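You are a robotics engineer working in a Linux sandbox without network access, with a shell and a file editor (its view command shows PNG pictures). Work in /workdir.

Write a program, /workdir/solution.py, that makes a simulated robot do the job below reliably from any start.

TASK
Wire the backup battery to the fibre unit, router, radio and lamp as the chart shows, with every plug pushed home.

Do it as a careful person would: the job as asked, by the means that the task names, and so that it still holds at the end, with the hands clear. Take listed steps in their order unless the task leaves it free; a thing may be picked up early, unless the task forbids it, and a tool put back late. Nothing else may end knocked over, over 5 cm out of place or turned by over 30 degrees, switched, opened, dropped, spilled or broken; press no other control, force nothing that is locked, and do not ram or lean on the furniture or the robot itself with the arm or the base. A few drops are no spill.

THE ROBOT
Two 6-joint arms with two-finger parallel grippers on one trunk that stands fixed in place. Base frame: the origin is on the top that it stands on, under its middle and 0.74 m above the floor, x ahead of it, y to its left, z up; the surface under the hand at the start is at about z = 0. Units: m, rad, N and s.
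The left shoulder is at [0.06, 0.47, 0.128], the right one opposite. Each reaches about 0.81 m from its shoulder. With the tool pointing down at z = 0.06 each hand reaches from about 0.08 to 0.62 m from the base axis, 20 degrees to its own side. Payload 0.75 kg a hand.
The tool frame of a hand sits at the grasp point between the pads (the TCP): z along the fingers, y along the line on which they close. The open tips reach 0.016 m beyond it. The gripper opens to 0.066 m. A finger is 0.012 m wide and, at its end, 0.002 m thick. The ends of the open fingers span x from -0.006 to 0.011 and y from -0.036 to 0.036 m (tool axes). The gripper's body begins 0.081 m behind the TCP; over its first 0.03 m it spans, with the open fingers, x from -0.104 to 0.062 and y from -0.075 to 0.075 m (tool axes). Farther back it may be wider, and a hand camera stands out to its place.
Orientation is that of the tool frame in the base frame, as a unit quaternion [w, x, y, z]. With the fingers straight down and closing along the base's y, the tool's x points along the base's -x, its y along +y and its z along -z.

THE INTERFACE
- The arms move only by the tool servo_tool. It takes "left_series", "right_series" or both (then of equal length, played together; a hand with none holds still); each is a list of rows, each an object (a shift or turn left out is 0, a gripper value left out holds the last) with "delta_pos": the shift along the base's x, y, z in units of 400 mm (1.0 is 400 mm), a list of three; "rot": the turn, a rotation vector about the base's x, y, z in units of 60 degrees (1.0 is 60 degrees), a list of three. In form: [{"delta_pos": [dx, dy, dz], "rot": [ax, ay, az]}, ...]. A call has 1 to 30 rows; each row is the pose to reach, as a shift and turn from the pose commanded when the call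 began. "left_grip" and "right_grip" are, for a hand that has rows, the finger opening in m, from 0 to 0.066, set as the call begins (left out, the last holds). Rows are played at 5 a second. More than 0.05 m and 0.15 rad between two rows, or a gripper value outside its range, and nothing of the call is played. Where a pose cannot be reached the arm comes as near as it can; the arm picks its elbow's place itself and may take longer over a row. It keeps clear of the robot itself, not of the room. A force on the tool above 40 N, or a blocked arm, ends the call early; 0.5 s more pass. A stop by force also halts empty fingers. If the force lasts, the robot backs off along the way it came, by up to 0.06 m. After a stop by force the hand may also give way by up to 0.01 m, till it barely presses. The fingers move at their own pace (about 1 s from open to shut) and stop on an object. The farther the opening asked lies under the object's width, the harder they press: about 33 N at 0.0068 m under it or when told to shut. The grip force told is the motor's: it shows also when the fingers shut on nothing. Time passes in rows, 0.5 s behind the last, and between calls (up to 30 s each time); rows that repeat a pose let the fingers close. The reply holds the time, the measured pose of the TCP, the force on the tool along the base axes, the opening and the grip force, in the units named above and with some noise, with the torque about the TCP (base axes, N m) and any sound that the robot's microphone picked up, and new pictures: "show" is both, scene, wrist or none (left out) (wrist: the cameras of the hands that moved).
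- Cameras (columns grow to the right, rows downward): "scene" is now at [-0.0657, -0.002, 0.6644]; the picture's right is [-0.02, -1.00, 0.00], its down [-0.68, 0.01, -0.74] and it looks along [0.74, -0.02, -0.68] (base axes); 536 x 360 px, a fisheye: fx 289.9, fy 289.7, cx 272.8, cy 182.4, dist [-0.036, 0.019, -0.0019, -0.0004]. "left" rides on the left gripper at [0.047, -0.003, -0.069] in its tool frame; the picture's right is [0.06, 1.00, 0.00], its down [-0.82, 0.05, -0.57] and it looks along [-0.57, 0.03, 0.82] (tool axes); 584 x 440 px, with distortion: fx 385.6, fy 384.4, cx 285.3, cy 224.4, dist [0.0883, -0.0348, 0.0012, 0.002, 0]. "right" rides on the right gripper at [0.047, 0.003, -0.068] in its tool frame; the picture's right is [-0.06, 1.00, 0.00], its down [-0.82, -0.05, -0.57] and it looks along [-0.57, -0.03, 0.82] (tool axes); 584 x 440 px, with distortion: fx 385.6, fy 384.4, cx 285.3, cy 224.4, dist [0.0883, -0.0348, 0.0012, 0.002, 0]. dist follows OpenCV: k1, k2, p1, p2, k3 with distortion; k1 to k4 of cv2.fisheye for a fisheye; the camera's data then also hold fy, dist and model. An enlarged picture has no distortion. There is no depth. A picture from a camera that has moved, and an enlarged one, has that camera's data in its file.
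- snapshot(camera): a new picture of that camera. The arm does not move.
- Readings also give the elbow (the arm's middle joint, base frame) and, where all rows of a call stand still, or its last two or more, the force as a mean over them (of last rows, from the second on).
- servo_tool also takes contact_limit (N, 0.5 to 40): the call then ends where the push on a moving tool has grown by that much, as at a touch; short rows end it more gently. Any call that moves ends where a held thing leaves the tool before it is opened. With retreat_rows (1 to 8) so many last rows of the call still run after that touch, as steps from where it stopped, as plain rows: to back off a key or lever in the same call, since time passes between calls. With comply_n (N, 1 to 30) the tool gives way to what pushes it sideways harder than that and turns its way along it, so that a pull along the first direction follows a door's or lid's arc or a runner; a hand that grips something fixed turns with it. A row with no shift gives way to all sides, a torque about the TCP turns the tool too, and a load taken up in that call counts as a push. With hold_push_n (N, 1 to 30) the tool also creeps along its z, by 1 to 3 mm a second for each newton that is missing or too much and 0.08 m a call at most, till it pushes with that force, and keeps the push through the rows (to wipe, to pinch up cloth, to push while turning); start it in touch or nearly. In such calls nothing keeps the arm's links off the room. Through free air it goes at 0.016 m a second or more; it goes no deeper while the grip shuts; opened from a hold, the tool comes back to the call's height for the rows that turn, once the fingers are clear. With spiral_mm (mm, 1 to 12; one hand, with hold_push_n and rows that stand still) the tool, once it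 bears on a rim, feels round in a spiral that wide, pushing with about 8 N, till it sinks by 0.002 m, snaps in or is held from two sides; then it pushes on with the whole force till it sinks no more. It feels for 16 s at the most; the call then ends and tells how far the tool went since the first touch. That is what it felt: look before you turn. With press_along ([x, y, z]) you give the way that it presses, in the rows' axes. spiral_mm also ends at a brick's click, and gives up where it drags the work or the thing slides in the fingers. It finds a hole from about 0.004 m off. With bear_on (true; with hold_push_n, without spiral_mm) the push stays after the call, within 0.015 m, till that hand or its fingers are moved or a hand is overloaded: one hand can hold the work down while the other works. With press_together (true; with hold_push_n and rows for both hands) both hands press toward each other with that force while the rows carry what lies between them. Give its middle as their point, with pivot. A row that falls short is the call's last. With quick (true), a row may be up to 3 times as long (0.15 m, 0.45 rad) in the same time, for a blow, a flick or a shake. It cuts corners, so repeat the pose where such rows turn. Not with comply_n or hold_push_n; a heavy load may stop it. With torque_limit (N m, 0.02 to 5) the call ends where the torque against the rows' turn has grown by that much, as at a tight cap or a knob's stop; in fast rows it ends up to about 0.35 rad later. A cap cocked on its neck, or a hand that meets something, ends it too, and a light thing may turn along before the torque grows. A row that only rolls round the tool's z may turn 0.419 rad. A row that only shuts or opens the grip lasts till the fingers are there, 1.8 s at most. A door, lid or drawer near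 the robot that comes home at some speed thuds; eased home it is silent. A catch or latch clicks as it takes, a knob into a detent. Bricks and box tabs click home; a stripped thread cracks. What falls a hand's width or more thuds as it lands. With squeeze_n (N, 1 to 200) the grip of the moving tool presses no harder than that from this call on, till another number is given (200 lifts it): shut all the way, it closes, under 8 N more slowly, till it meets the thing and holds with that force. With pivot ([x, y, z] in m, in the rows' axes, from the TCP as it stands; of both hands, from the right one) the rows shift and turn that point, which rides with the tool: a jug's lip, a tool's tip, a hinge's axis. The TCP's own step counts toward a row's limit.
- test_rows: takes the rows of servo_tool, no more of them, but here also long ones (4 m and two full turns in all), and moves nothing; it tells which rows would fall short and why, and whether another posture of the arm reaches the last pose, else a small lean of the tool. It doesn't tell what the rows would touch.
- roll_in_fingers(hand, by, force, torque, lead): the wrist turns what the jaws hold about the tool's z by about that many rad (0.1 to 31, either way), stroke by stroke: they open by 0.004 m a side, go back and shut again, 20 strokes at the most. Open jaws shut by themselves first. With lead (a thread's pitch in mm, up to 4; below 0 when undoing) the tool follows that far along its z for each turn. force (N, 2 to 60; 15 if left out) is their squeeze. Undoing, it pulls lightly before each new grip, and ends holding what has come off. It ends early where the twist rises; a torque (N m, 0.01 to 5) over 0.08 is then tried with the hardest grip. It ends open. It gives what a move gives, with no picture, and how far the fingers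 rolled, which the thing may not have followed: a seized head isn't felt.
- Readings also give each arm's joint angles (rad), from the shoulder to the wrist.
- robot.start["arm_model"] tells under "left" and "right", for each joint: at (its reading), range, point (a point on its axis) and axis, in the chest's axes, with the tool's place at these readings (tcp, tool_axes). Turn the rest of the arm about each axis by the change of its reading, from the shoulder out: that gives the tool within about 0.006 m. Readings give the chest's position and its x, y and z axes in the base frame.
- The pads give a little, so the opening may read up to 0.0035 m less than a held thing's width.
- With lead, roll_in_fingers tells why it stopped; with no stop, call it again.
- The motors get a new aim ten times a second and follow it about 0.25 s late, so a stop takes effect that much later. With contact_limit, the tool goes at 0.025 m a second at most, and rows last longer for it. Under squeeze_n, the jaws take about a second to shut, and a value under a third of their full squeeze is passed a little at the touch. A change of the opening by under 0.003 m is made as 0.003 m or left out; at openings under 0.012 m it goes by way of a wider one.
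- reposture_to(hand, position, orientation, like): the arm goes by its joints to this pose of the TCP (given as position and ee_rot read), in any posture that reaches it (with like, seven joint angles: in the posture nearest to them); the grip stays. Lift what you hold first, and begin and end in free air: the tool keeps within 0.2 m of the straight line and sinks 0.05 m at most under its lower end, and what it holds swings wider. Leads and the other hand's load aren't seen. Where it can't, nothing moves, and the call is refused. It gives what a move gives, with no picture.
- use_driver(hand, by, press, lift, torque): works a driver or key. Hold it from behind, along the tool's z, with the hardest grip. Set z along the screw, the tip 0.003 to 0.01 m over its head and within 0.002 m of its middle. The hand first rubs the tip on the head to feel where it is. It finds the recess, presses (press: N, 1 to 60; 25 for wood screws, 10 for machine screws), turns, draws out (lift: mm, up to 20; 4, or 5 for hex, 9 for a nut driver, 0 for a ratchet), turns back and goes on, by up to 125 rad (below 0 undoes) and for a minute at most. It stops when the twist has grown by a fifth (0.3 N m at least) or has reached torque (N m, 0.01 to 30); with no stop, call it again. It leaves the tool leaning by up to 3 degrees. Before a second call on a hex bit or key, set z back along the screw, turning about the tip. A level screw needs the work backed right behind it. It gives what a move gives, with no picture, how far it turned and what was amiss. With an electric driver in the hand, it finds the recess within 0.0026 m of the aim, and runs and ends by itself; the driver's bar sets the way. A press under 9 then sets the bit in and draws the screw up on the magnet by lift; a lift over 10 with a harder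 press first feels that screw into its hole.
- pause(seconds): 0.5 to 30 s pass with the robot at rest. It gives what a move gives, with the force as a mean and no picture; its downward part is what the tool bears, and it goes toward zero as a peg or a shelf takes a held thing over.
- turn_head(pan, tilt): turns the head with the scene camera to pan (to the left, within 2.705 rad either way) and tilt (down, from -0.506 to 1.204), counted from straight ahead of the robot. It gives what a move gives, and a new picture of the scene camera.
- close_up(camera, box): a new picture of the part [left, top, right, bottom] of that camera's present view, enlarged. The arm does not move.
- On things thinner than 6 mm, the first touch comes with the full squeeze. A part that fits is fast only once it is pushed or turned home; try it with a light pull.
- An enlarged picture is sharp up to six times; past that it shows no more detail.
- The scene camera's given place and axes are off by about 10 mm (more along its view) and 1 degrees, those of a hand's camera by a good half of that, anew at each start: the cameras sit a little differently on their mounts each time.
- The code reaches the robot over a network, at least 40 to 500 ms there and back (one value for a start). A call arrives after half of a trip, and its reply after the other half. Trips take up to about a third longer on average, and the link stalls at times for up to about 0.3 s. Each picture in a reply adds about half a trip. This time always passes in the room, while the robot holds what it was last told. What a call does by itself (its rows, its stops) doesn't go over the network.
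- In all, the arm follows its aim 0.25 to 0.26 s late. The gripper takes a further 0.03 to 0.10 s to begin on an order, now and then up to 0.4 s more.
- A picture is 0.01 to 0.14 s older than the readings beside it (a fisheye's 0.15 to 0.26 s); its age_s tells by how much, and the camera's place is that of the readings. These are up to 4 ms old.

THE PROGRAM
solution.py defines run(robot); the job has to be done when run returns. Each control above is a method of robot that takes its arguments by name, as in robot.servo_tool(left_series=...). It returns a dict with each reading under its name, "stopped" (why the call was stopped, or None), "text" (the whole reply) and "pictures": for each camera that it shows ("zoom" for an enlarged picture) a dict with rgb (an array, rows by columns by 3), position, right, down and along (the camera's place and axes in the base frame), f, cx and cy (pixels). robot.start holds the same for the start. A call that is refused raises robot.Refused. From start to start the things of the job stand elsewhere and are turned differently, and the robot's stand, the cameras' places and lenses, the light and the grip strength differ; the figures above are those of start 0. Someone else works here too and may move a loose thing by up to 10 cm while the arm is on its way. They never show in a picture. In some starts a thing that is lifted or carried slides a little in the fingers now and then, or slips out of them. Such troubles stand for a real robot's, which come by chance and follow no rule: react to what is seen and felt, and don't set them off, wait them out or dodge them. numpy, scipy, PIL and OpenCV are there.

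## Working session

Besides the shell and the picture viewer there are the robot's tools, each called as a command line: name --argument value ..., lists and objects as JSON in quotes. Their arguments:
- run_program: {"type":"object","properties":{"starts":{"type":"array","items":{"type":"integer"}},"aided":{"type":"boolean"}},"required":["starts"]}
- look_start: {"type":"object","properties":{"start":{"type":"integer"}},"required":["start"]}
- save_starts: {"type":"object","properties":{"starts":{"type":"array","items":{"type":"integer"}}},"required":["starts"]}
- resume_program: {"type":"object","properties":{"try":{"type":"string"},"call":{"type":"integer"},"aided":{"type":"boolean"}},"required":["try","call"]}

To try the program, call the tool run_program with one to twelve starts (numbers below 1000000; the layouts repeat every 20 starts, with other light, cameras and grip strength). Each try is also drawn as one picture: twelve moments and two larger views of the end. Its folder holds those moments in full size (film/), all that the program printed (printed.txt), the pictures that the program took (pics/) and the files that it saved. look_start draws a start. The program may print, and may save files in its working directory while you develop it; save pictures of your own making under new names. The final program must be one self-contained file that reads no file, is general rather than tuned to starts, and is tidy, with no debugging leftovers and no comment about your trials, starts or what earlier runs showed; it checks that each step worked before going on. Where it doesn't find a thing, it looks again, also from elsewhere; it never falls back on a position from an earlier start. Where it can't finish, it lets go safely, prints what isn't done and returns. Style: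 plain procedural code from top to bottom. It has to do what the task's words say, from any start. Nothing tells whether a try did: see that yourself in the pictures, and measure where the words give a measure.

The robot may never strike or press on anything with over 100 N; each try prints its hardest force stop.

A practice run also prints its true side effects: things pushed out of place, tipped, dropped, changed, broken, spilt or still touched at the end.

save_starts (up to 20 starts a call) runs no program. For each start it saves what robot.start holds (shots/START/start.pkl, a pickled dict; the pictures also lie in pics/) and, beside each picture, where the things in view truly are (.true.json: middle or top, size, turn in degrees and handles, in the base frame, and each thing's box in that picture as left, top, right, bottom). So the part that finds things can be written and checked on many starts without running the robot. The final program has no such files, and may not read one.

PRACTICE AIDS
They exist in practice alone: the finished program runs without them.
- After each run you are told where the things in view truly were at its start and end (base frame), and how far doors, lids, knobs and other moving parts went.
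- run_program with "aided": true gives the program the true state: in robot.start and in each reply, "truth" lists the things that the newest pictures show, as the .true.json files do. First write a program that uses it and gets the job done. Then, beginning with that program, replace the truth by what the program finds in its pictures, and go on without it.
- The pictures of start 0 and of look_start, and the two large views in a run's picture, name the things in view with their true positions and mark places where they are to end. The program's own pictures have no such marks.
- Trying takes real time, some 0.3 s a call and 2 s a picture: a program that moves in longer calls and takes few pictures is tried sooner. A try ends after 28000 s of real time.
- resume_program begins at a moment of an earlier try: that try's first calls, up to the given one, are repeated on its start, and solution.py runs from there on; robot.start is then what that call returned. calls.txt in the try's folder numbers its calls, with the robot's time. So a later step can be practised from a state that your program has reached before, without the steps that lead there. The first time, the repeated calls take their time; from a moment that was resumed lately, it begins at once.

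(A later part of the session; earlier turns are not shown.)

View /workdir/runs/032_start0/film.png

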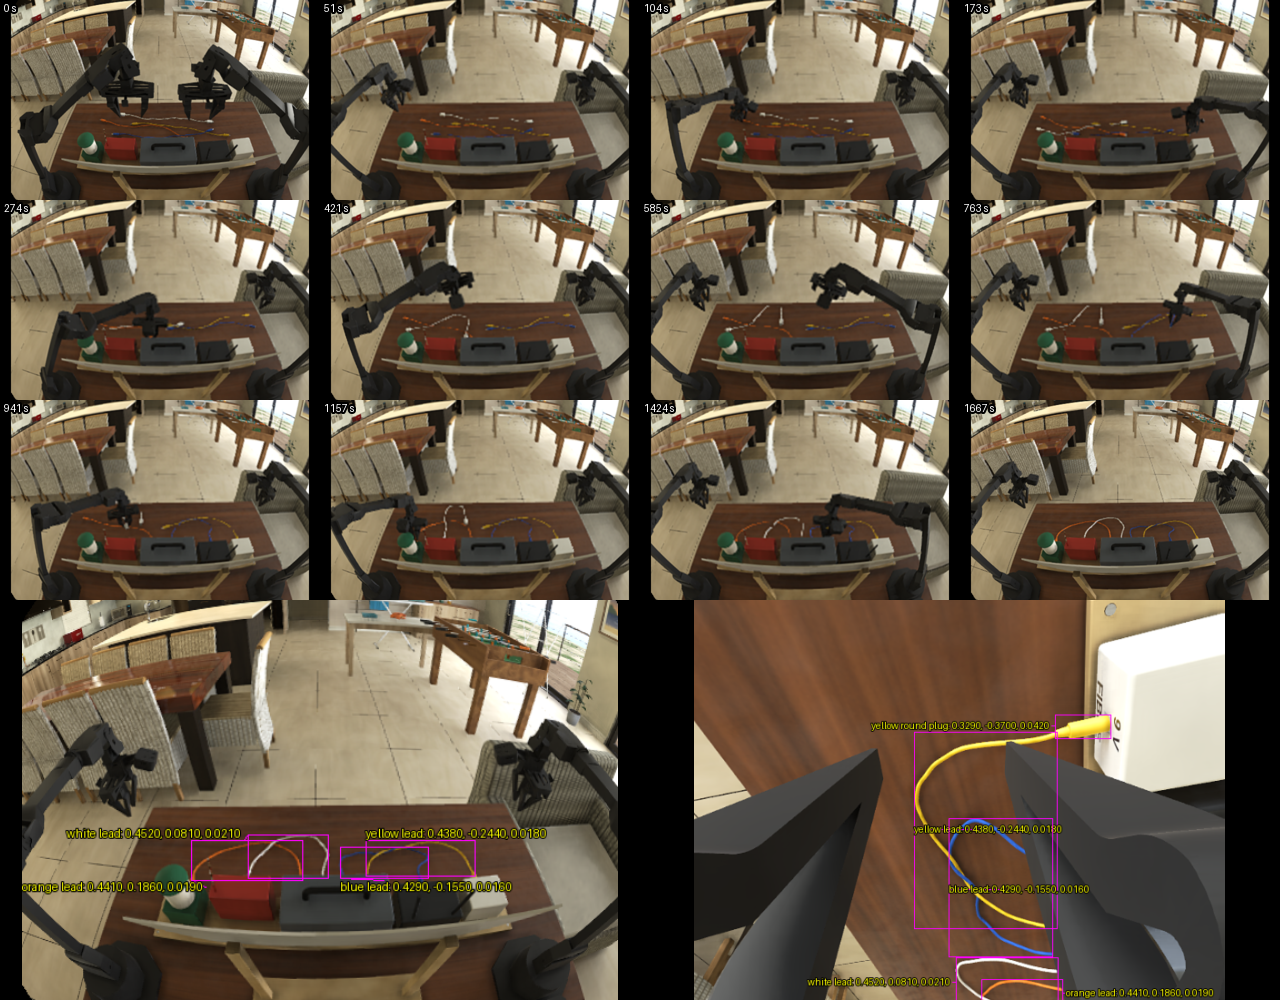

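```bash
cd /workdir; wc -l src/*; cat src/p0_head.py src/p1_arm.py
```

```text
   21 src/p0_head.py
  189 src/p1_arm.py
   74 src/p2_cam.py
  174 src/p3_fit.py
   63 src/p4_room.py
  149 src/p5_table.py
  128 src/p6_board.py
  227 src/p7_pick.py
  204 src/p8_push.py
  159 src/p9_main.py
 1388 total
"""Wire the backup battery to the four devices as the chart shows."""
from itertools import permutations
from types import SimpleNamespace

import cv2
import numpy as np
from scipy.spatial.transform import Rotation

HANDS = ('left', 'right')
SIDE = {'left': 1, 'right': -1}
X, Y, Z = np.eye(3)


class Setback(Exception):
    """A step did not work; the job takes a new look and tries again."""


class Lost(Setback):
    """A plug is nowhere to be seen; the job goes on with the others and comes back to it."""


# ---------------------------------------------------------------- the arms

SHOULDER = np.array([0.06, 0.47, 0.128])
UPPER_ARM = np.array([0.05955, 0.0, 0.3])
FOREARM = 0.3
WRIST_TO_TCP = 0.1993
REACH = 0.599
ARM_RADIUS = 0.031
AERIAL_TIP = np.array([-0.046, 0.229, 0.223])
JOINT_RANGE = np.array([[-3.054, -1.815, 0.035, -3.054, -1.832, -3.054],
                        [3.054, 1.221, 3.106, 3.054, 2.199, 3.054]])
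TOOL_ON_WRIST = np.array([[0.0, 0, 1], [0, 1, 0], [-1, 0, 0]])
# A joint rests short of its aim by its sag, and by its friction on the side it came from (rad).
SAG = np.array([0.0, -0.019, -0.007, 0.001, 0.0, 0.0])
FRICTION = np.array([0.002, 0.015, 0.007, 0.003, 0.003, 0.002])
STIFFNESS = np.array([70.0, 135.0, 120.0, 58.0, 58.0, 10.0])


def turn(vector):
    return Rotation.from_rotvec(vector).as_matrix()


def turn_vector(matrix):
    return Rotation.from_matrix(matrix).as_rotvec()


def unit(vector):
    return vector / np.linalg.norm(vector)


def heading(degrees):
    return np.array([np.cos(np.radians(degrees)), np.sin(np.radians(degrees)), 0.0])


def wrap(degrees):
    return (degrees + 180) % 360 - 180


def hand_axes(yaw, pitch=0.0, roll=0.0):
    """Fingers down, camera side towards yaw, the wrist leant that way by pitch; roll is about the level x."""
    return Rotation.from_euler('ZXY', [yaw, roll, pitch], degrees=True).as_matrix() * [1, -1, -1]


def forward(hand, joints):
    """Place and axes of the tool, and its Jacobian."""
    side = SIDE[hand]
    pivots = np.array([[0, 0, -side], Y, Y, [-side, 0, 0], Y, [-side, 0, 0]], float)
    links = [SHOULDER * [1, side, 1], 0 * X, UPPER_ARM, FOREARM * X, 0 * X, 0 * X]
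    place, axes, points, lines = np.zeros(3), np.eye(3), [], []
    for pivot, link, angle in zip(pivots, links, joints - [0, 0, np.pi / 2, 0, 0, 0]):
        place = place + axes @ link
        points.append(place)
        lines.append(axes @ pivot)
        axes = axes @ turn(pivot * angle)
    place = place + axes[:, 0] * WRIST_TO_TCP
    return place, axes @ TOOL_ON_WRIST, np.vstack([np.cross(lines, place - points).T, np.transpose(lines)])


def wrist_offset(hand, place, axes):
    return place - axes[:, 2] * WRIST_TO_TCP - SHOULDER * [1, SIDE[hand], 1]


def inverse(hand, place, axes):
    side = SIDE[hand]
    wrist = wrist_offset(hand, place, axes)
    upper, bend = np.linalg.norm(UPPER_ARM), np.arctan2(UPPER_ARM[0], UPPER_ARM[2])
    span = min(np.linalg.norm(wrist), upper + FOREARM - 1e-4)
    bearing = np.arctan2(wrist[1], wrist[0])
    rise = np.arctan2(wrist[2], np.hypot(wrist[0], wrist[1]))
    shoulder = np.pi / 2 - rise - bend - np.arccos((upper ** 2 + span ** 2 - FOREARM ** 2) / (2 * upper * span))
    elbow = np.pi + bend - np.arccos((upper ** 2 + FOREARM ** 2 - span ** 2) / (2 * upper * FOREARM))
    rest = turn(Y * (np.pi / 2 - shoulder - elbow)) @ turn(-Z * bearing) @ axes @ TOOL_ON_WRIST.T
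    return np.array([-side * bearing, shoulder, elbow, -side * np.arctan2(rest[1, 0], -rest[2, 0]),
                     np.arccos(np.clip(rest[0, 0], -1, 1)), -side * np.arctan2(rest[0, 1], rest[0, 2])])


def reachable(hand, place, axes, slack=0.0, joint_slack=0.04):
    if np.linalg.norm(wrist_offset(hand, place, axes)) > REACH - slack:
        return False
    joints = inverse(hand, place, axes)
    return bool(np.all(joints > JOINT_RANGE[0] + joint_slack) and np.all(joints < JOINT_RANGE[1] - joint_slack))


def arm_points(job, hand, place, axes):
    """Points along both sides of the arm, in the board's frame, with the known error of the readings taken out."""
    axes = job.tilt[hand].T @ axes
    joints = inverse(hand, place, axes)
    shoulder, wrist = SHOULDER * [1, SIDE[hand], 1], place - axes[:, 2] * WRIST_TO_TCP
    elbow = shoulder + turn(-Z * SIDE[hand] * joints[0]) @ turn(Y * joints[1]) @ UPPER_ARM
    middle = np.r_[np.linspace(shoulder, elbow, 10), np.linspace(elbow, wrist, 30), np.linspace(wrist, place, 6)[1:3]]
    aside = np.outer(np.r_[np.full(10, 0.028), np.linspace(0.028, 0.006, 32)], unit(np.cross(Z, wrist - shoulder)))
    return (np.r_[middle + aside, middle, middle - aside] - job.board.place) @ job.board.axes


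def lean_to_reach(job, hand, place, axes):
    """The axes, leant towards the shoulder as far as it takes to reach the place, with the forearm over the aerial."""
    for _ in range(120):
        wrist = wrist_offset(hand, place, axes)
        over_aerial = np.linalg.norm(arm_points(job, hand, place, axes) - AERIAL_TIP, axis=1).min()
        if np.linalg.norm(wrist) <= REACH and over_aerial > ARM_RADIUS + 0.0005:
            break
        axes = turn(0.005 * unit(np.cross(axes[:, 2], wrist))) @ axes
    return axes


def joints_now(job, hand):
    """The joint readings, which are coarse, refined by the reading of the tool's place."""
    joints = np.delete(job.reading[hand + '_joint angles'], 2)
    place, _, jacobian = forward(hand, joints)
    return joints + np.linalg.pinv(jacobian[:3]) @ (job.reading[hand + '_position'] - place)


def tool_pose(job, hand):
    return forward(hand, joints_now(job, hand))[:2]


def opening(job, hand):
    return job.reading[hand + '_opening']


def take_command(job, hand, place, axes):
    """Go to a pose by the joints, after which the commanded pose is known exactly."""
    x, y, z, w = Rotation.from_matrix(axes).as_quat()
    joints = inverse(hand, place, axes)
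    job.reading = job.robot.reposture_to(hand=hand, position=place.tolist(), orientation=[w, x, y, z],
                                         like=np.insert(joints, 2, 0.0).tolist())
    job.aim[hand] = joints


def play(job, hand, aims, grip=None):
    """Command these joint angles one after the other, in rows short enough for the servo."""
    path = [job.aim[hand]]
    for aim in np.clip(aims, JOINT_RANGE[0] + 0.005, JOINT_RANGE[1] - 0.005):
        (place, axes, _), (last_place, last_axes, _) = forward(hand, aim), forward(hand, path[-1])
        length = max(np.linalg.norm(place - last_place) / 0.04, np.linalg.norm(turn_vector(axes @ last_axes.T)) / 0.13)
        path += list(np.linspace(path[-1], aim, int(length) + 2)[1:])
    for first in range(1, len(path), 22):
        start, start_axes, _ = forward(hand, job.aim[hand])
        rows = []
        for aim in path[first:first + 22]:
            place, axes, _ = forward(hand, aim)
            rows.append({'delta_pos': ((place - start) / 0.4).tolist(),
                         'rot': (turn_vector(axes @ start_axes.T) / (np.pi / 3)).tolist()})
        order = {hand + '_series': rows}
        if grip is not None and first == 1:
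            order[hand + '_grip'] = float(grip)
        job.reading = job.robot.servo_tool(**order)
        job.aim[hand] = aim
        trace_servo(job, hand)
        if job.reading['stopped']:
            job.aim[hand] = joints_now(job, hand)
            raise Setback('the %s arm stopped: %s' % (hand, job.reading['stopped']))


def joint_path(job, hand, poses, pace):
    """Joint angles along straight lines from where the tool is through the poses."""
    path = [joints_now(job, hand)]
    for place, axes in poses:
        begin, end = path[-1], inverse(hand, place, lean_to_reach(job, hand, place, axes))
        start = forward(hand, begin)[0]
        count = int(max(np.linalg.norm(place - start) / pace, np.abs(end - begin)[3:].max() / 0.12)) + 1
        for share in np.arange(1, count + 1) / count:
            blend = begin + share * (end - begin)
            between = start + share * (place - start)
            joints = inverse(hand, between, lean_to_reach(job, hand, between, forward(hand, blend)[1]))
            path.append(joints if np.abs(joints - blend).max() < 1.0 else blend)


def move(job, hand, *poses, pace=0.03, grip=None):
    """Take the tool through the poses, making up for sag and friction; gives how far each joint fell short."""
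    path, aims = joint_path(job, hand, poses, pace), []
    for joints, step in zip(path[1:], np.diff(path, axis=0)):
        job.way[hand] = np.where(np.abs(step) > 0.001, np.sign(step), job.way[hand])
        aims.append(joints + SAG + FRICTION * job.way[hand] + job.trim[hand])
    play(job, hand, aims + aims[-1:] * 2, grip)
    return path[-1] - joints_now(job, hand)


def nudge(job, hand, place, axes, pace=0.012, gain=0.6):
    """A short move in free air, from whose shortfall the next one learns."""
    short = move(job, hand, (place, axes), pace=pace)
    job.trim[hand] = np.clip(job.trim[hand] + gain * short, -0.03, 0.03)


def set_grip(job, hand, width):
    play(job, hand, [job.aim[hand]] * 5, width)
```

```bash
cd /workdir; cat src/p2_cam.py src/p3_fit.py src/p4_room.py
```

```text
# ---------------------------------------------------------------- the hand cameras

def camera_of(job, hand, picture):
    """A picture with its lens, and its place corrected by what the fingertips showed."""
    tool, mount = tool_pose(job, hand), job.mount[hand]
    return SimpleNamespace(
        rgb=np.ascontiguousarray(picture['rgb']), smooth=cv2.GaussianBlur(picture['rgb'].astype(np.float32), (0, 0), 1.0),
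        tool=tool, place=placed(mount.place + mount.error, *tool), axes=tool[1] @ mount.axes,
        focal=np.array([picture['f'], picture.get('fy', picture['f'])]),
        centre=np.array([picture['cx'], picture['cy']]), bend=picture.get('dist'))


def project(view, points):
    local = (np.asarray(points) - view.place) @ view.axes
    flat = local[..., :2] / np.maximum(local[..., 2:], 1e-3)
    if view.bend is not None:
        k1, k2, p1, p2, k3 = view.bend
        x, y = flat[..., 0], flat[..., 1]
        square = np.minimum(x * x + y * y, 1.5)
        gain = 1 + square * (k1 + square * (k2 + square * k3))
        flat = np.stack([x * gain + 2 * p1 * x * y + p2 * (square + 2 * x * x),
                         y * gain + 2 * p2 * x * y + p1 * (square + 2 * y * y)], -1)
    return flat * view.focal + view.centre


def sample(image, pixels):
    pixels = np.asarray(pixels, np.float32)
    return cv2.remap(image, pixels[..., 0], pixels[..., 1], cv2.INTER_LINEAR, borderMode=cv2.BORDER_REPLICATE)


def snapshot(job, hand):
    return camera_of(job, hand, job.robot.snapshot(camera=hand)['pictures'][hand])


def close_up(job, hand, points):
    """An enlarged picture that holds these points, or None where they are out of view."""
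    whole = SimpleNamespace(**vars(job.lens[hand]))
    place, axes = tool_pose(job, hand)
    whole.place, whole.axes = place + axes @ (job.mount[hand].place + job.mount[hand].error), axes @ job.mount[hand].axes
    size = np.array(whole.rgb.shape[1::-1], float)
    pixels = project(whole, points)
    middle = (pixels.min(0) + pixels.max(0)) / 2
    if np.any(middle < 0) or np.any(middle > size):
        return None
    half = size / 2 * np.clip((np.ptp(pixels, axis=0) / size).max(), 0.18, 0.9)
    middle = np.clip(middle, half, size - half)
    box = np.clip(np.r_[middle - half, middle + half], 0, np.r_[size, size])
    return camera_of(job, hand, job.robot.close_up(camera=hand, box=box.tolist())['pictures']['zoom'])


def aim_camera(job, hand, place, target, yaw=0.0):
    """The tool pose that puts the camera at a place, looking at a target."""
    mount = job.mount[hand]
    axes = hand_axes(yaw, -35)
    along, wanted = axes @ mount.axes[:, 2], unit(np.subtract(target, place))
    axes = turn(unit(np.cross(along, wanted)) * np.arccos(along @ wanted)) @ axes
    return place - axes @ mount.place, axes


def new_job(robot):
    job = SimpleNamespace(robot=robot, reading=robot.start, aim={}, way={}, trim={}, tilt={}, mount={}, lens={},
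                          busy=None, holding=None, glimpsed=None, setbacks=0, changes=0, sockets={},
                          board=SimpleNamespace(place=0.33 * X, axes=np.eye(3)))
    for hand in HANDS:
        picture = robot.start['pictures'][hand]
        place, axes = tool_pose(job, hand)
        left, _, right = np.linalg.svd(np.c_[picture['right'], picture['down'], picture['along']])
        job.mount[hand] = SimpleNamespace(place=axes.T @ (picture['position'] - place), axes=axes.T @ left @ right,
                                          error=np.zeros(3))
        job.lens[hand] = camera_of(job, hand, picture)
        job.way[hand], job.trim[hand], job.tilt[hand] = np.zeros(6), np.zeros(6), np.eye(3)
    return job


# ---------------------------------------------------------------- fitting shapes to edges
# A shape is a list of convex parts (corners, mix). The mix weighs red, green and blue so that the
# part is brighter than what lies around it; ANY_MIX stands for an edge of any colour.

ANY_MIX = (0.0, 0.0, 0.0)
HOLE_MIX = (-0.33, -0.33, -0.33)


def placed(corners, place, axes):
    return place + np.asarray(corners) @ axes.T


def box(xs, ys, zs):
    return np.array([[x, y, z] for x in xs for y in ys for z in zs], float)


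def hull_of(view, corners):
    """The corners on the outline of a convex part, their pixels, and the outward normal of each side."""
    pixels = project(view, corners)
    ring = cv2.convexHull(pixels.astype(np.float32), returnPoints=False)[:, 0]
    sides = np.roll(pixels[ring], -1, axis=0) - pixels[ring]
    lengths = np.maximum(np.linalg.norm(sides, axis=1), 1e-9)
    return corners[ring], pixels[ring], sides[:, ::-1] * [1, -1] / lengths[:, None], lengths


def outline(view, parts, place, axes, spacing, covers):
    """Points on the outlines of the parts that nothing covers, with their outward normals and mixes."""
    hulls = [hull_of(view, placed(corners, place, axes)) for corners, _ in parts]
    covers, found = [hull_of(view, corners) for corners in covers], []
    for hull, (_, mix) in zip(hulls, parts):
        ring, _, normals, lengths = hull
        marks = np.r_[0, np.cumsum(lengths)]
        along = np.arange(spacing / 2, min(marks[-1], 4000), spacing)
        side = np.searchsorted(marks, along) - 1
        share = ((along - marks[side]) / lengths[side])[:, None]
        points = ring[side] * (1 - share) + np.roll(ring, -1, axis=0)[side] * share
        pixels = project(view, points)
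        shown = np.all((pixels > 3) & (pixels < np.array(view.rgb.shape[1::-1]) - 4), axis=1)
        for _, rim, outward, _ in covers + [other for other in hulls if other is not hull and mix is not HOLE_MIX]:
            shown &= ((pixels[:, None] - rim) * outward).sum(2).max(1) > 2.5
        found.append(np.c_[points, normals[side], np.tile(mix, (len(side), 1))][shown])
    return np.split(np.concatenate(found), [3, 5], axis=1)


def edge_strength(drop, mixes):
    return np.where(mixes.any(-1), (drop * mixes).sum(-1), 0.6 * np.linalg.norm(drop, axis=-1))


def slide_shape(view, parts, place, axes, reach, contrast, depths=(0.0,), covers=()):
    """Try the shape at all shifts across the line of sight; gives the share of edges met at the best, and its place."""
    sight = unit(place - view.place)
    best = (0.0, place)
    for depth in depths:
        moved = place + depth * sight
        scale = view.focal[0] / ((moved - view.place) @ view.axes[:, 2])
        stride = max(1.5, reach * scale / 22)
        points, normals, mixes = outline(view, parts, moved, axes, max(0.0018 * scale, 3.0), covers)
        if len(points) < 8:
            continue
        pixels, normals = project(view, points), normals * (1 + stride)
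        steps = np.arange(-reach * scale, reach * scale + stride, stride)
        shifts = np.stack(np.meshgrid(steps, steps), -1).reshape(-1, 1, 2)
        drop = sample(view.smooth, shifts + pixels - normals) - sample(view.smooth, shifts + pixels + normals)
        scores = np.clip(edge_strength(drop, mixes) / contrast, -0.3, 1).mean(1)
        if scores.max() > best[0]:
            best = (scores.max(), moved + view.axes[:, :2] @ shifts[scores.argmax(), 0] / scale)
    return best


def find_edges(view, pixels, normals, mixes, reach):
    """How far along each normal the strongest edge lies, and how strong it is."""
    steps = np.arange(-reach - 1.5, reach + 1.6, 0.5)
    profile = sample(view.smooth, pixels[:, None] + steps[:, None] * normals[:, None])
    drop = edge_strength(profile[:, :-4] - profile[:, 4:], mixes[:, None])
    peak = (drop * (1 - 0.4 * (steps[2:-2] / reach) ** 2))[:, 1:-1].argmax(1) + 1
    before, at, after = (drop[np.arange(len(drop)), peak + k] for k in (-1, 0, 1))
    fine = np.clip(0.25 * (after - before) / np.maximum(2 * at - before - after, 1e-3), -0.5, 0.5)
    return steps[peak + 2] + fine, at


def fit_shape(view, parts, place, axes, spread, contrast, covers=(), reaches=(10, 7, 4, 3, 2, 2)):
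    """Lay the outlines on the picture's edges; spread is how far place and turn may be off, in the shape's axes."""
    change, share = np.zeros(6), 0.0
    spread = np.array(spread, float)
    moved, turned = place, axes
    for reach in reaches:
        points, normals, mixes = outline(view, parts, moved, turned, 3.0, covers)
        if len(points) < 20:
            return SimpleNamespace(place=place, axes=axes, share=0.0)
        pixels = project(view, points)
        gaps, strength = find_edges(view, pixels, normals, mixes, reach)
        motions = list(axes.T) + [np.cross(axis, points - moved) for axis in axes.T]
        slopes = np.transpose([((project(view, points + 1e-5 * motion) - pixels) * normals).sum(1) / 1e-5
                               for motion in motions])
        trust = np.clip(strength / contrast - 0.3, 0, 1)
        step = np.zeros(6)
        for width in (2.0, 1.0, 0.6, 0.5):
            weights = trust * np.maximum(0, 1 - ((gaps - slopes @ step) / (0.6 + width * reach)) ** 2) ** 2
            step = np.linalg.solve(slopes.T * weights @ slopes + np.diag(spread ** -2),
                                   slopes.T @ (weights * gaps) - change / spread ** 2)
        change += step
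        moved, turned = place + axes @ change[:3], axes @ turn(change[3:])
        share = np.mean((trust > 0.1) * np.maximum(0, 1 - ((gaps - slopes @ step) / 2.5) ** 2))
    return SimpleNamespace(place=moved, axes=turned, share=share)


# ---------------------------------------------------------------- the shapes of fingers, plugs and sockets

FINGER = np.r_[box((-0.001, 0.009), (0.0, 0.0013), [0.016]), box((-0.0147, 0.0167), (0.0036, 0.0193), [-0.024])]
FINGER_MIX = (-1.0, 0.0, 1.0)
METAL_MIX = (-0.6, 0.0, 1.0)
MIX = {'blue': (-0.5, 0.0, 1.0), 'yellow': (0.5, 0.5, -0.6), 'orange': (1.0, 0.0, -0.6), 'white': (0.0, 0.0, 1.0)}
BODY = 0.028
# Widths and heights of the body, the metal tip, the socket's plate and its hole; then the tip's length.
KINDS = {'round': SimpleNamespace(body=(0.01244, 0.01244), tip=(0.0055, 0.0055), plate=(0.014, 0.014),
                                  hole=(0.00625, 0.0061), length=0.0093),
         'flat': SimpleNamespace(body=(0.017, 0.010), tip=(0.012, 0.0045), plate=(0.022, 0.014),
                                 hole=(0.01305, 0.0054), length=0.009),
         'small': SimpleNamespace(body=(0.017, 0.010), tip=(0.0083, 0.0026), plate=(0.022, 0.014),
                                  hole=(0.00945, 0.0034), length=0.0065)}


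def fingers(width):
    return [(FINGER + Y * width / 2) * [1, side, 1] for side in (1, -1)]


def section(x, size, radius, steps=4):
    """Points round a cross-section with rounded corners, square to the x axis."""
    angles = np.linspace(0, np.pi / 2, steps + 1)
    corner = np.c_[np.full(steps + 1, x), np.array(size) / 2 - radius + radius * np.c_[np.cos(angles), np.sin(angles)]]
    return np.concatenate([corner * [1, y, z] for y in (1, -1) for z in (1, -1)])


def plug_body(kind):
    """The body's corners; the plug's x points out of its tip, from the body's middle."""
    size, rounding, rings = np.array(KINDS[kind].body), 0.001 if kind == 'round' else 0.0018, []
    for angle in np.linspace(0, np.pi / 2, 4):
        inset = rounding * (1 - np.cos(angle))
        radius = (size[0] / 2 if kind == 'round' else rounding) - inset
        rings.append(section(rounding * (1 - np.sin(angle)) - BODY / 2, size - 2 * inset, radius))
    rear = np.concatenate(rings)
    return np.r_[rear, section(BODY / 2, size, size[0] / 2) if kind == 'round' else rear * [-1, 1, 1]]


def plug_tip(kind):
    size, end = np.array(KINDS[kind].tip), BODY / 2 + KINDS[kind].length
    nose = size / 2 if kind == 'round' else size * [1, 0.5] - [0.0012, 0]
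    return np.concatenate([section(x, across, across[0] / 2 if kind == 'round' else 0.0)
                           for x, across in ((BODY / 2, size), (end - 0.002, size), (end, nose))])


def plug_collar(margin=0.0):
    return np.concatenate([section(-BODY / 2 - behind, (2 * radius, 2 * radius), radius)
                           for behind, radius in ((0.0, 0.0036 + margin), (0.011, 0.00275 + 2 * margin))])


def socket_parts(kind):
    """The hole and the plate round it; the socket's x points into it."""
    sizes = KINDS[kind]
    return [(section(-0.0004, sizes.hole, sizes.hole[1] / 2 if kind == 'round' else 0.0, 8), HOLE_MIX),
            (section(0, sizes.plate, 0.0), ANY_MIX)]


def calibrate_camera(job, hand, view):
    """Find the open fingertips against the table, and from them where the camera sits on the hand."""
    place, axes = view.tool
    parts = [(corners, FINGER_MIX) for corners in fingers(opening(job, hand))]
    _, guess = slide_shape(view, parts, place, axes, 0.016, 30, np.arange(-0.026, 0.027, 0.002))
    fit = fit_shape(view, parts, guess, axes, [0.003] * 3 + [0.004] * 3, 12)
    if fit.share > 0.7:
        job.mount[hand].error = job.mount[hand].error - axes.T @ (fit.place - place)
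    return fit.share > 0.7


# ---------------------------------------------------------------- keeping clear of the things on the board

# Boxes in the board's frame (its origin lies under the middle of the battery's face): x from, y from, x to, y to, top.
OBSTACLES = np.array([[-0.13, -0.106, 0.0, 0.106, 0.108],      # battery
                      [-0.074, -0.062, -0.056, 0.062, 0.149],  # its handle
                      [-0.06, 0.13, 0.0, 0.27, 0.106],         # radio
                      [-0.047, 0.236, -0.043, 0.252, 0.15],    # its aerial
                      [-0.047, 0.229, -0.043, 0.24, 0.19],
                      [-0.046, 0.229, -0.046, 0.229, 0.223],
                      [-0.09, 0.305, -0.005, 0.387, 0.153],    # lamp
                      [-0.09, -0.39, 0.0, 0.39, 0.070],        # router, fibre unit and the lamp's foot
                      [-0.095, -0.275, -0.075, -0.15, 0.162],  # the router's aerials
                      *([-0.3, -0.202, -0.09 - 0.36 * top, 0.21, top]  # the chart, which leans back
                        for top in np.linspace(0.16, 0.41, 14))])
HAND = np.concatenate([box((-0.015, 0.017), (-0.035, 0.035), [-0.025]),
                       box((-0.022, 0.03), (-0.05, 0.0, 0.05), [-0.06]),
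                       box((-0.03, 0.005, 0.04), np.linspace(-0.075, 0.075, 9), (-0.081, -0.11)),
                       box((-0.04, -0.055, -0.07, -0.085), (-0.022, 0.0, 0.022), [-0.099]),
                       box([-0.104], (-0.022, 0.0, 0.022), (-0.11, -0.13)),
                       box([0.065], (-0.022, 0.022), (-0.065, -0.1))])


def clearance(job, hand, place, axes):
    """How far hand and arm keep off the table and the things on the board, beyond the room that errors need."""
    arm = arm_points(job, hand, place, axes)
    points = np.r_[(placed(HAND, place, job.tilt[hand].T @ axes) - job.board.place) @ job.board.axes, arm]
    room = np.r_[0.002 + 0.06 * np.linalg.norm(HAND, axis=1), np.full(len(arm), ARM_RADIUS)]
    beyond = np.maximum(points[:, None] - OBSTACLES[:, 2:], 0)
    beyond[..., :2] = np.maximum(beyond[..., :2], OBSTACLES[:, :2] - points[:, None, :2])
    return np.min(np.minimum(np.linalg.norm(beyond, axis=2).min(1), points[:, 2]) - room)


def feasible(job, hand, place, axes, slack=0.0):
    """Whether the hand can take this pose, with so much reach and half as much room to spare."""
    return reachable(hand, place, axes, slack, 0.06 + 5 * slack) and clearance(job, hand, place, axes) > slack / 2


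def travel(job, hand, place, axes, grip=None, heights=(0.10, 0.14, 0.18, 0.22), pace=0.035):
    """Go up, across and down to a pose, no higher than it takes to keep clear; the other arm makes way first."""
    if job.busy not in (None, hand):
        park(job, job.busy)
    job.busy = hand
    start, start_axes = tool_pose(job, hand)
    for height in heights:
        poses = [(np.r_[start[:2], max(start[2], height)], start_axes), (np.r_[place[:2], max(place[2], height)], axes),
                 (place, axes)]
        path = [forward(hand, joints)[:2] for joints in joint_path(job, hand, poses[:2], 0.02)]
        if all(clearance(job, hand, *pose) > 0 for pose in path if pose[0][2] > height - 0.005):
            break
    move(job, hand, *poses, pace=pace, grip=grip)


def park_pose(hand):
    return np.array([0.42, 0.46 * SIDE[hand], 0.22]), hand_axes(100 * SIDE[hand])


def park(job, hand):
    job.busy = hand
    travel(job, hand, *park_pose(hand), heights=(0.14, 0.18, 0.22))
    take_command(job, hand, *park_pose(hand))
    job.trim[hand], job.busy = np.zeros(6), None
```

```bash
cd /workdir; cat src/p5_table.py src/p6_board.py
```

```text
# ---------------------------------------------------------------- finding the leads on the table

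COLOURS = tuple(MIX)
BOARD_EDGE = 0.014
TABLE_EDGES = (0.32, 0.58)
# The ways a plug may lie: level, on its edge, rolled or pitched.
TILTS = (0 * X, np.pi / 2 * X, 0.55 * X, -0.55 * X, 0.35 * Y, -0.35 * Y)
# Where to look for a plug, counted from where it should be: all over the table, then in between.
SEARCH_STEPS = [0.075 * step for step in sorted(range(-14, 15), key=lambda step: (step % 2, abs(step)))]


def colour_of(rgb):
    """The number of the lead colour that each pixel is nearest to."""
    red, green, blue = np.moveaxis(np.asarray(rgb, float), -1, 0)
    return np.select([blue > 1.35 * red, blue > 0.68 * red, green - blue > 0.7 * (red - blue)],
                     [COLOURS.index(name) for name in ('blue', 'white', 'yellow')], COLOURS.index('orange'))


def table_map(job, hand, view, middle, half, height=0.004):
    """The table round a point as seen from above, 1 mm a cell: the cells, which are seen, and the lead colour in each."""
    xs, ys = (middle[k] + np.arange(-half[k], half[k], 0.001) for k in (0, 1))
    cells = np.stack(np.meshgrid(xs, ys, [height], indexing='ij'), -1)[:, :, 0]
    pixels = project(view, cells)
    free = np.ones(view.rgb.shape[:2], np.uint8)
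    for corners in fingers(opening(job, hand)):
        longer = np.r_[corners, corners[4:] + (corners[4:] - corners[:4]) * 0.3]
        cv2.fillConvexPoly(free, np.clip(hull_of(view, placed(longer, *view.tool))[1], -9000, 9000).astype(np.int32), 0)
    for socket in [socket for socket in job.sockets.values() if socket.filled]:
        corners = placed(box((-0.045, 0.0), *[(-0.013, 0.013)] * 2), socket.place, socket.axes)
        cv2.fillConvexPoly(free, np.clip(hull_of(view, corners)[1], -9000, 9000).astype(np.int32), 0)
    free = cv2.erode(free, np.ones((7, 7)), borderValue=0)
    ahead, across, _ = np.moveaxis((cells - job.board.place) @ job.board.axes, -1, 0)
    seen = (sample(free, pixels) > 0) & (ahead > BOARD_EDGE) & (ahead < TABLE_EDGES[0]) & (np.abs(across) < TABLE_EDGES[1])
    rgb = sample(view.rgb, pixels)
    if seen.any():
        rgb[~seen] = np.median(rgb[seen], axis=0)
    wood = cv2.medianBlur(rgb, 51).astype(float) + 1
    colours = colour_of(rgb)
    stands_out = np.where(colours == COLOURS.index('blue'), rgb[..., 2] > 1.3 * wood[..., 2],
                          (rgb / wood)[..., :2].mean(-1) > 1.27)
    return SimpleNamespace(cells=cells, seen=seen, colours=np.where(seen & stands_out, colours, -1))


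def plug_guesses(table, colour):
    """Where the map holds something of this colour with the outline of a plug, the likeliest first."""
    own = (table.colours == COLOURS.index(colour)).astype(np.float32)
    own_or_hidden = np.maximum(own, 0.5 * ((table.colours >= 0) | ~table.seen)).astype(np.float32)
    x, y = np.mgrid[-30:31, -30:31]
    scores, angles = [], np.arange(0, 360, 10)
    for angle in angles:
        along, across = x * heading(angle)[0] + y * heading(angle)[1], abs(y * heading(angle)[0] - x * heading(angle)[1])
        body, collar = (abs(along) < 13) & (across < 5.5), (abs(along + 22) < 6) & (across < 2.5)
        flanks, ahead = (abs(along) < 18) & (abs(across - 12.5) < 2), (abs(along - 22) < 5) & (across < 7)
        scores.append(cv2.filter2D(own_or_hidden, -1, body / body.sum(), borderType=cv2.BORDER_CONSTANT)
                      + cv2.filter2D(own, -1, 0.3 * (body / body.sum() + collar / collar.sum() - ahead / ahead.sum())
                                     - flanks / flanks.sum(), borderType=cv2.BORDER_CONSTANT))
    best, guesses = np.max(scores, 0), []
    while best.max() > 1.1 and len(guesses) < 6:
        row, column = np.unravel_index(best.argmax(), best.shape)
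        guesses.append(SimpleNamespace(place=table.cells[row, column] * [1, 1, 0] + 0.006 * Z, score=best.max(),
                                       axes=turn(Z * np.radians(angles[np.argmax(scores, 0)[row, column]]))))
        cv2.circle(best, (int(column), int(row)), 30, 0, -1)
    return guesses


def fit_plug(view, colour, kind, place, axes, spread, covers, reaches=(12, 8, 5, 3, 2)):
    fit = SimpleNamespace(place=place, axes=axes)
    for mix, contrast, stage in ((MIX[colour], 20, reaches), (ANY_MIX, 12, (3, 2, 2))):
        fit = fit_shape(view, [(plug_body(kind), mix)], fit.place, fit.axes, spread, contrast,
                        [*covers, placed(plug_collar(0.0005), fit.place, fit.axes)], stage)
    return SimpleNamespace(colour=colour, kind=kind, **vars(fit))


def has_colour(view, plug):
    top = placed(box(np.linspace(-0.012, 0.012, 9), (-0.003, 0, 0.003), [0.002]), plug.place, plug.axes)
    return COLOURS[colour_of(np.median(sample(view.smooth, project(view, top)[None])[0], axis=0))] == plug.colour


def match_plug(view, colour, kind, place, axes, reach, covers):
    """Fit a whole plug near a pose; its score counts body, collar and tip, and favours one that lies level."""
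    parts = [(plug_body(kind), MIX[colour]), (plug_collar(), MIX[colour]), (plug_tip(kind), METAL_MIX)]
    span = np.linalg.norm(place - view.place)
    spread = [0.05 * span] * 3 + [0.03 if kind == 'round' else 0.1, 0.06, 0.1]
    _, place = slide_shape(view, parts, place, axes, reach, 40, np.linspace(-0.09, 0.09, 7) * span, covers)
    fit = fit_shape(view, parts, place, axes, spread, 20, covers, (12, 8, 5))
    plug = fit_plug(view, colour, kind, fit.place, fit.axes, spread, covers, (3, 2))
    covers = [*covers, placed(plug_body(kind), plug.place, plug.axes)]
    collar, metal = (slide_shape(view, [part], plug.place, plug.axes, 0.0005, 25, covers=covers)[0] for part in parts[1:])
    plug.score = plug.share + 0.4 * metal + 0.3 * collar - 0.2 * min(abs(plug.axes[2, 1]), 0.4) - 0.2 * abs(plug.axes[2, 0])
    return plug


def recognise_plug(job, hand, guess, colour, kinds, reach=0.006, turns=TILTS):
    """Enlarge a guess; gives the plug there, with how far its kind leads over the others, or None."""
    view = close_up(job, hand, guess.place + box(*[(-0.024 - reach, 0.024 + reach)] * 2, [0.0]))
    if view is None:
        return None
    covers = [placed(corners, *view.tool) for corners in fingers(opening(job, hand))]
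    fits = []
    for vector in turns:
        axes = turn(Z * np.radians(bearing_of(guess.axes))) @ turn(vector)
        fits += [match_plug(view, colour, kind, guess.place, axes, reach, covers)
                 for kind in kinds if kind != 'round' or not vector[0]]
        if max(fit.score for fit in fits) > 1.42:
            break
    plug = max(fits, key=lambda fit: fit.score)
    plug.lead = plug.score - max([fit.score for fit in fits if fit.kind != plug.kind], default=0.0)
    trace('recognise', colour, plug.kind, plug.score, plug.share, 'lead', plug.lead, plug.place, 'bearing', bearing_of(plug.axes), 'tilt', np.degrees(np.arcsin(plug.axes[2, :2])), len(fits))
    return plug if plug.share > 0.5 and plug.score > 0.85 and abs(plug.place[2]) < 0.035 and has_colour(view, plug) else None


def look_down(job, across):
    """Look at the table from above, at this distance to the left; gives the hand that looks and the table's map."""
    hand = 'left' if across > (-0.03 if job.busy == 'left' else 0.03) else 'right'
    ahead, stand = job.board.place[0] + 0.16, SIDE[hand] * max(0.11, abs(across))
    for height in (0.32, 0.30, 0.28):
        pose = aim_camera(job, hand, np.array([ahead, stand, height]), (ahead - 0.005, across, 0), 50 * stand)
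        if reachable(hand, *pose):
            break
    travel(job, hand, *pose, grip=0.066)
    return hand, table_map(job, hand, snapshot(job, hand), (ahead + 0.005, across), (0.16, 0.18))


def find_plug(job, socket, within):
    """Look over the table for a socket's loose plug, from where it is thought to lie outwards."""
    glimpsed, job.glimpsed = job.glimpsed, None
    if glimpsed and (glimpsed.colour, glimpsed.kind) == (socket.colour, socket.kind):
        return glimpsed
    mate = job.sockets[socket.mate]
    looks = [socket.lies + step for step in SEARCH_STEPS
             if abs(step) < within and abs(socket.lies + step - job.board.place[1]) < 0.58]
    for count, across in enumerate(looks):
        hand, table = look_down(job, across)
        guesses = [guess for guess in plug_guesses(table, socket.colour) if abs(guess.place[1] - socket.lies) < within]
        trace('look', hand, across, [np.r_[guess.place[:2], guess.score] for guess in guesses])
        for guess in sorted(guesses, key=lambda guess: (guess.score < 1.4, abs(guess.place[1] - socket.lies)))[:3]:
            plug = recognise_plug(job, hand, guess, socket.colour, sorted({socket.kind, mate.kind}), turns=TILTS + (np.pi * Z,))
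            if plug and plug.lead > 0.15:
                if plug.kind == socket.kind:
                    return plug
            elif guess.score > 1.3 and np.abs(guess.place[1] - np.array(looks[:count + 1])).min() > 0.05:
                looks.insert(count + 1, guess.place[1])
            elif plug and (mate.filled or abs(plug.place[1] - socket.lies) < abs(plug.place[1] - mate.lies)):
                # Its tip does not tell which end this is, but the other end is elsewhere.
                plug.kind = socket.kind
                return plug
    raise Lost('no loose %s plug is in sight' % socket.colour)


# ---------------------------------------------------------------- the board and its sockets

# Each socket's kind and its distance to the left of the battery's middle.
SOCKETS = {'9 V': ('round', -0.075), '12 V': ('round', -0.025), 'USB A': ('flat', 0.025), 'USB B': ('flat', 0.075),
           'router': ('round', -0.202), 'fibre unit': ('round', -0.346), 'radio': ('small', 0.198), 'lamp': ('round', 0.346)}
PORTS = tuple(SOCKETS)[:4]
SOCKET_HEIGHT = 0.042
INWARDS = np.diag([-1.0, -1.0, 1.0])


def match_ports(view, face):
    """How well and where a row of dark holes in light plates lies on the upright plane at this distance."""
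    ys, zs = np.arange(-0.30, 0.26, 0.001), np.arange(0.01, 0.075, 0.001)
    cells = np.stack(np.meshgrid([face], ys, zs, indexing='ij'), -1)[0]
    light = sample(view.smooth.min(2), project(view, cells))
    scores = []
    for kind, across in (SOCKETS[port] for port in PORTS):
        wide = round((KINDS[kind].plate[0] + KINDS[kind].hole[0]) * 250)
        rim = np.min([np.roll(light, step, (0, 1)) for step in ((wide, 0), (-wide, 0), (0, 5), (0, -5))], axis=0)
        spot = cv2.dilate(np.clip((rim - light) / (rim + 20), 0, 1), np.ones((3, 3)))
        scores.append(np.roll(spot, -round(across * 1000), 0))
    total = np.sort(scores, axis=0)[:3].mean(0)
    return total.max(), cells[np.unravel_index(total.argmax(), total.shape)]


def find_board(job):
    """Find the battery's ports; the devices stand in a row with them."""
    for hand, stand, towards in (('left', 0.13, 0.0), ('right', -0.13, -0.03), ('left', 0.17, 0.07), ('right', -0.17, -0.1)):
        travel(job, hand, *aim_camera(job, hand, np.array([0.47, stand, 0.21]), (0.30, towards, 0.04), 15 * SIDE[hand]),
               grip=0.066)
        view = snapshot(job, hand)
        score, place = max((match_ports(view, face) for face in np.arange(0.23, 0.385, 0.005)), key=lambda match: match[0])
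        parts = [(corners - Y * SOCKETS[port][1], mix) for port in PORTS for corners, mix in socket_parts(SOCKETS[port][0])]
        covers = [placed(corners, *view.tool) for corners in fingers(opening(job, hand))]
        fit = fit_shape(view, parts, place, INWARDS, [0.01] * 3 + [0.05] * 3, 15, covers, (4, 3, 2, 2))
        trace('board', score, place, fit.share, fit.place)
        if score > 0.25 and fit.share > 0.7:
            job.board = SimpleNamespace(place=fit.place * [1, 1, 0], axes=np.eye(3))
            return
    raise Setback('the battery is not in sight')


def tool_for(place, axes, held):
    """The tool pose that puts what it holds, given in the tool's frame, at this pose."""
    tool_axes = axes @ held.axes.T
    return place - tool_axes @ held.place, tool_axes


def plug_before(socket, gap):
    """The pose of a plug whose tip is this far in front of the socket."""
    return socket.place - socket.axes[:, 0] * (gap + KINDS[socket.kind].length + BODY / 2), socket.axes


def find_hole(view, socket, reach):
    """How clearly and where, near a socket's place, a dark hole lies in a light plate."""
    size = np.array(KINDS[socket.kind].hole)
    steps = np.arange(-reach, reach, 0.0004)
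    shifts = np.stack(np.meshgrid([0.0], steps, steps), -1).reshape(-1, 1, 3)
    hole, plate = (sample(view.smooth.min(2), project(view, placed(shifts + section(0, ring, ring[1] / 2), socket.place, socket.axes)))
                   for ring in (0.55 * size, size + 0.0045))
    light = np.percentile(plate, 20, axis=1)
    scores = (light - hole.max(1)) / (light + 20)
    return scores.max(), placed(shifts[scores > scores.max() - 0.05].mean(0)[0], socket.place, socket.axes)


def fit_socket(view, socket, reach, covers):
    """Find a socket whose hole is in full view."""
    score, place = find_hole(view, socket, reach)
    parts = socket_parts(socket.kind)
    _, place = slide_shape(view, parts, place, socket.axes, 0.0015, 40, np.linspace(-reach, reach, 13), covers)
    fit = fit_shape(view, parts, place, socket.axes, [reach / 3] * 3 + [0.06] * 3, 10, covers, (6, 4, 3, 2, 2))
    trace(' hole', score)
    fit.share *= score > 0.4
    return fit


def look_at_socket(job, socket, reach):
    """Stand the empty hand in front of a socket, as it will hold the plug; gives the hand and the socket's fit."""
    hand = 'left' if socket.place[1] > 0.03 else 'right'
    axes = hand_axes(10 * SIDE[hand], 12)
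    place = socket.place + [0.06, 0, 0.03]
    travel(job, hand, place, axes, grip=0.045, heights=(0.07, 0.1, 0.14, 0.18))
    view = close_up(job, hand, placed(box((-0.03, 0), *[(-0.016 - reach, 0.016 + reach)] * 2), socket.place, socket.axes))
    if view is None:
        raise Setback('the socket of the %s is out of view' % socket.name)
    return hand, fit_socket(view, socket, reach, [placed(corners, *view.tool) for corners in fingers(opening(job, hand))])


def find_sockets(job):
    """Look at each socket from near by, and lay the board's frame along them."""
    job.sockets, seen_axes = {}, {}
    for name in ('radio', 'lamp', 'USB B', 'USB A', '12 V', '9 V', 'router', 'fibre unit'):
        kind, across = SOCKETS[name]
        socket = SimpleNamespace(name=name, kind=kind, axes=job.board.axes @ INWARDS, across=across, filled=False,
                                 place=placed([0, across, SOCKET_HEIGHT], job.board.place, job.board.axes))
        for reach in (0.016, 0.024):
            hand, fit = look_at_socket(job, socket, reach)
            trace('socket', name, fit.share, fit.place, np.degrees(turn_vector(fit.axes @ INWARDS)))
            if fit.share > 0.6:
                break
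        else:
            raise Setback('the socket of the %s is not in sight' % name)
        socket.place = fit.place
        job.sockets[name] = socket
        seen_axes.setdefault(hand, []).append(fit.axes)
        offsets = np.array([known.across for known in job.sockets.values()])
        places = np.array([known.place for known in job.sockets.values()])
        spread = offsets - offsets.mean()
        job.board.axes = turn(-Z * (spread @ places[:, 0]) / (spread @ spread + 0.005))
        job.board.place = (places.mean(0) - job.board.axes[:, 1] * offsets.mean()) * [1, 1, 0]
        # The sockets are level, so the slant at which a hand sees them is the error of its readings.
        for hand, seen in seen_axes.items():
            job.tilt[hand] = turn(np.median([turn_vector(axes @ INWARDS @ job.board.axes.T) for axes in seen], axis=0))


def calibrate_cameras(job):
    for hand in HANDS:
        for across in (0.40, 0.30, 0.22, 0.35):
            travel(job, hand, *aim_camera(job, hand, np.array([0.48, across * SIDE[hand], 0.28]),
                                          (0.46, across * SIDE[hand], 0), 20 * SIDE[hand]), grip=0.04, heights=(0.2,))
            set_grip(job, hand, 0.04)
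            view = close_up(job, hand, placed(box((-0.015, 0.02), (-0.042, 0.042), [0.016]), *tool_pose(job, hand)))
            if calibrate_camera(job, hand, view):
                break
        else:
            raise Setback('the %s fingertips are not in sight' % hand)
```

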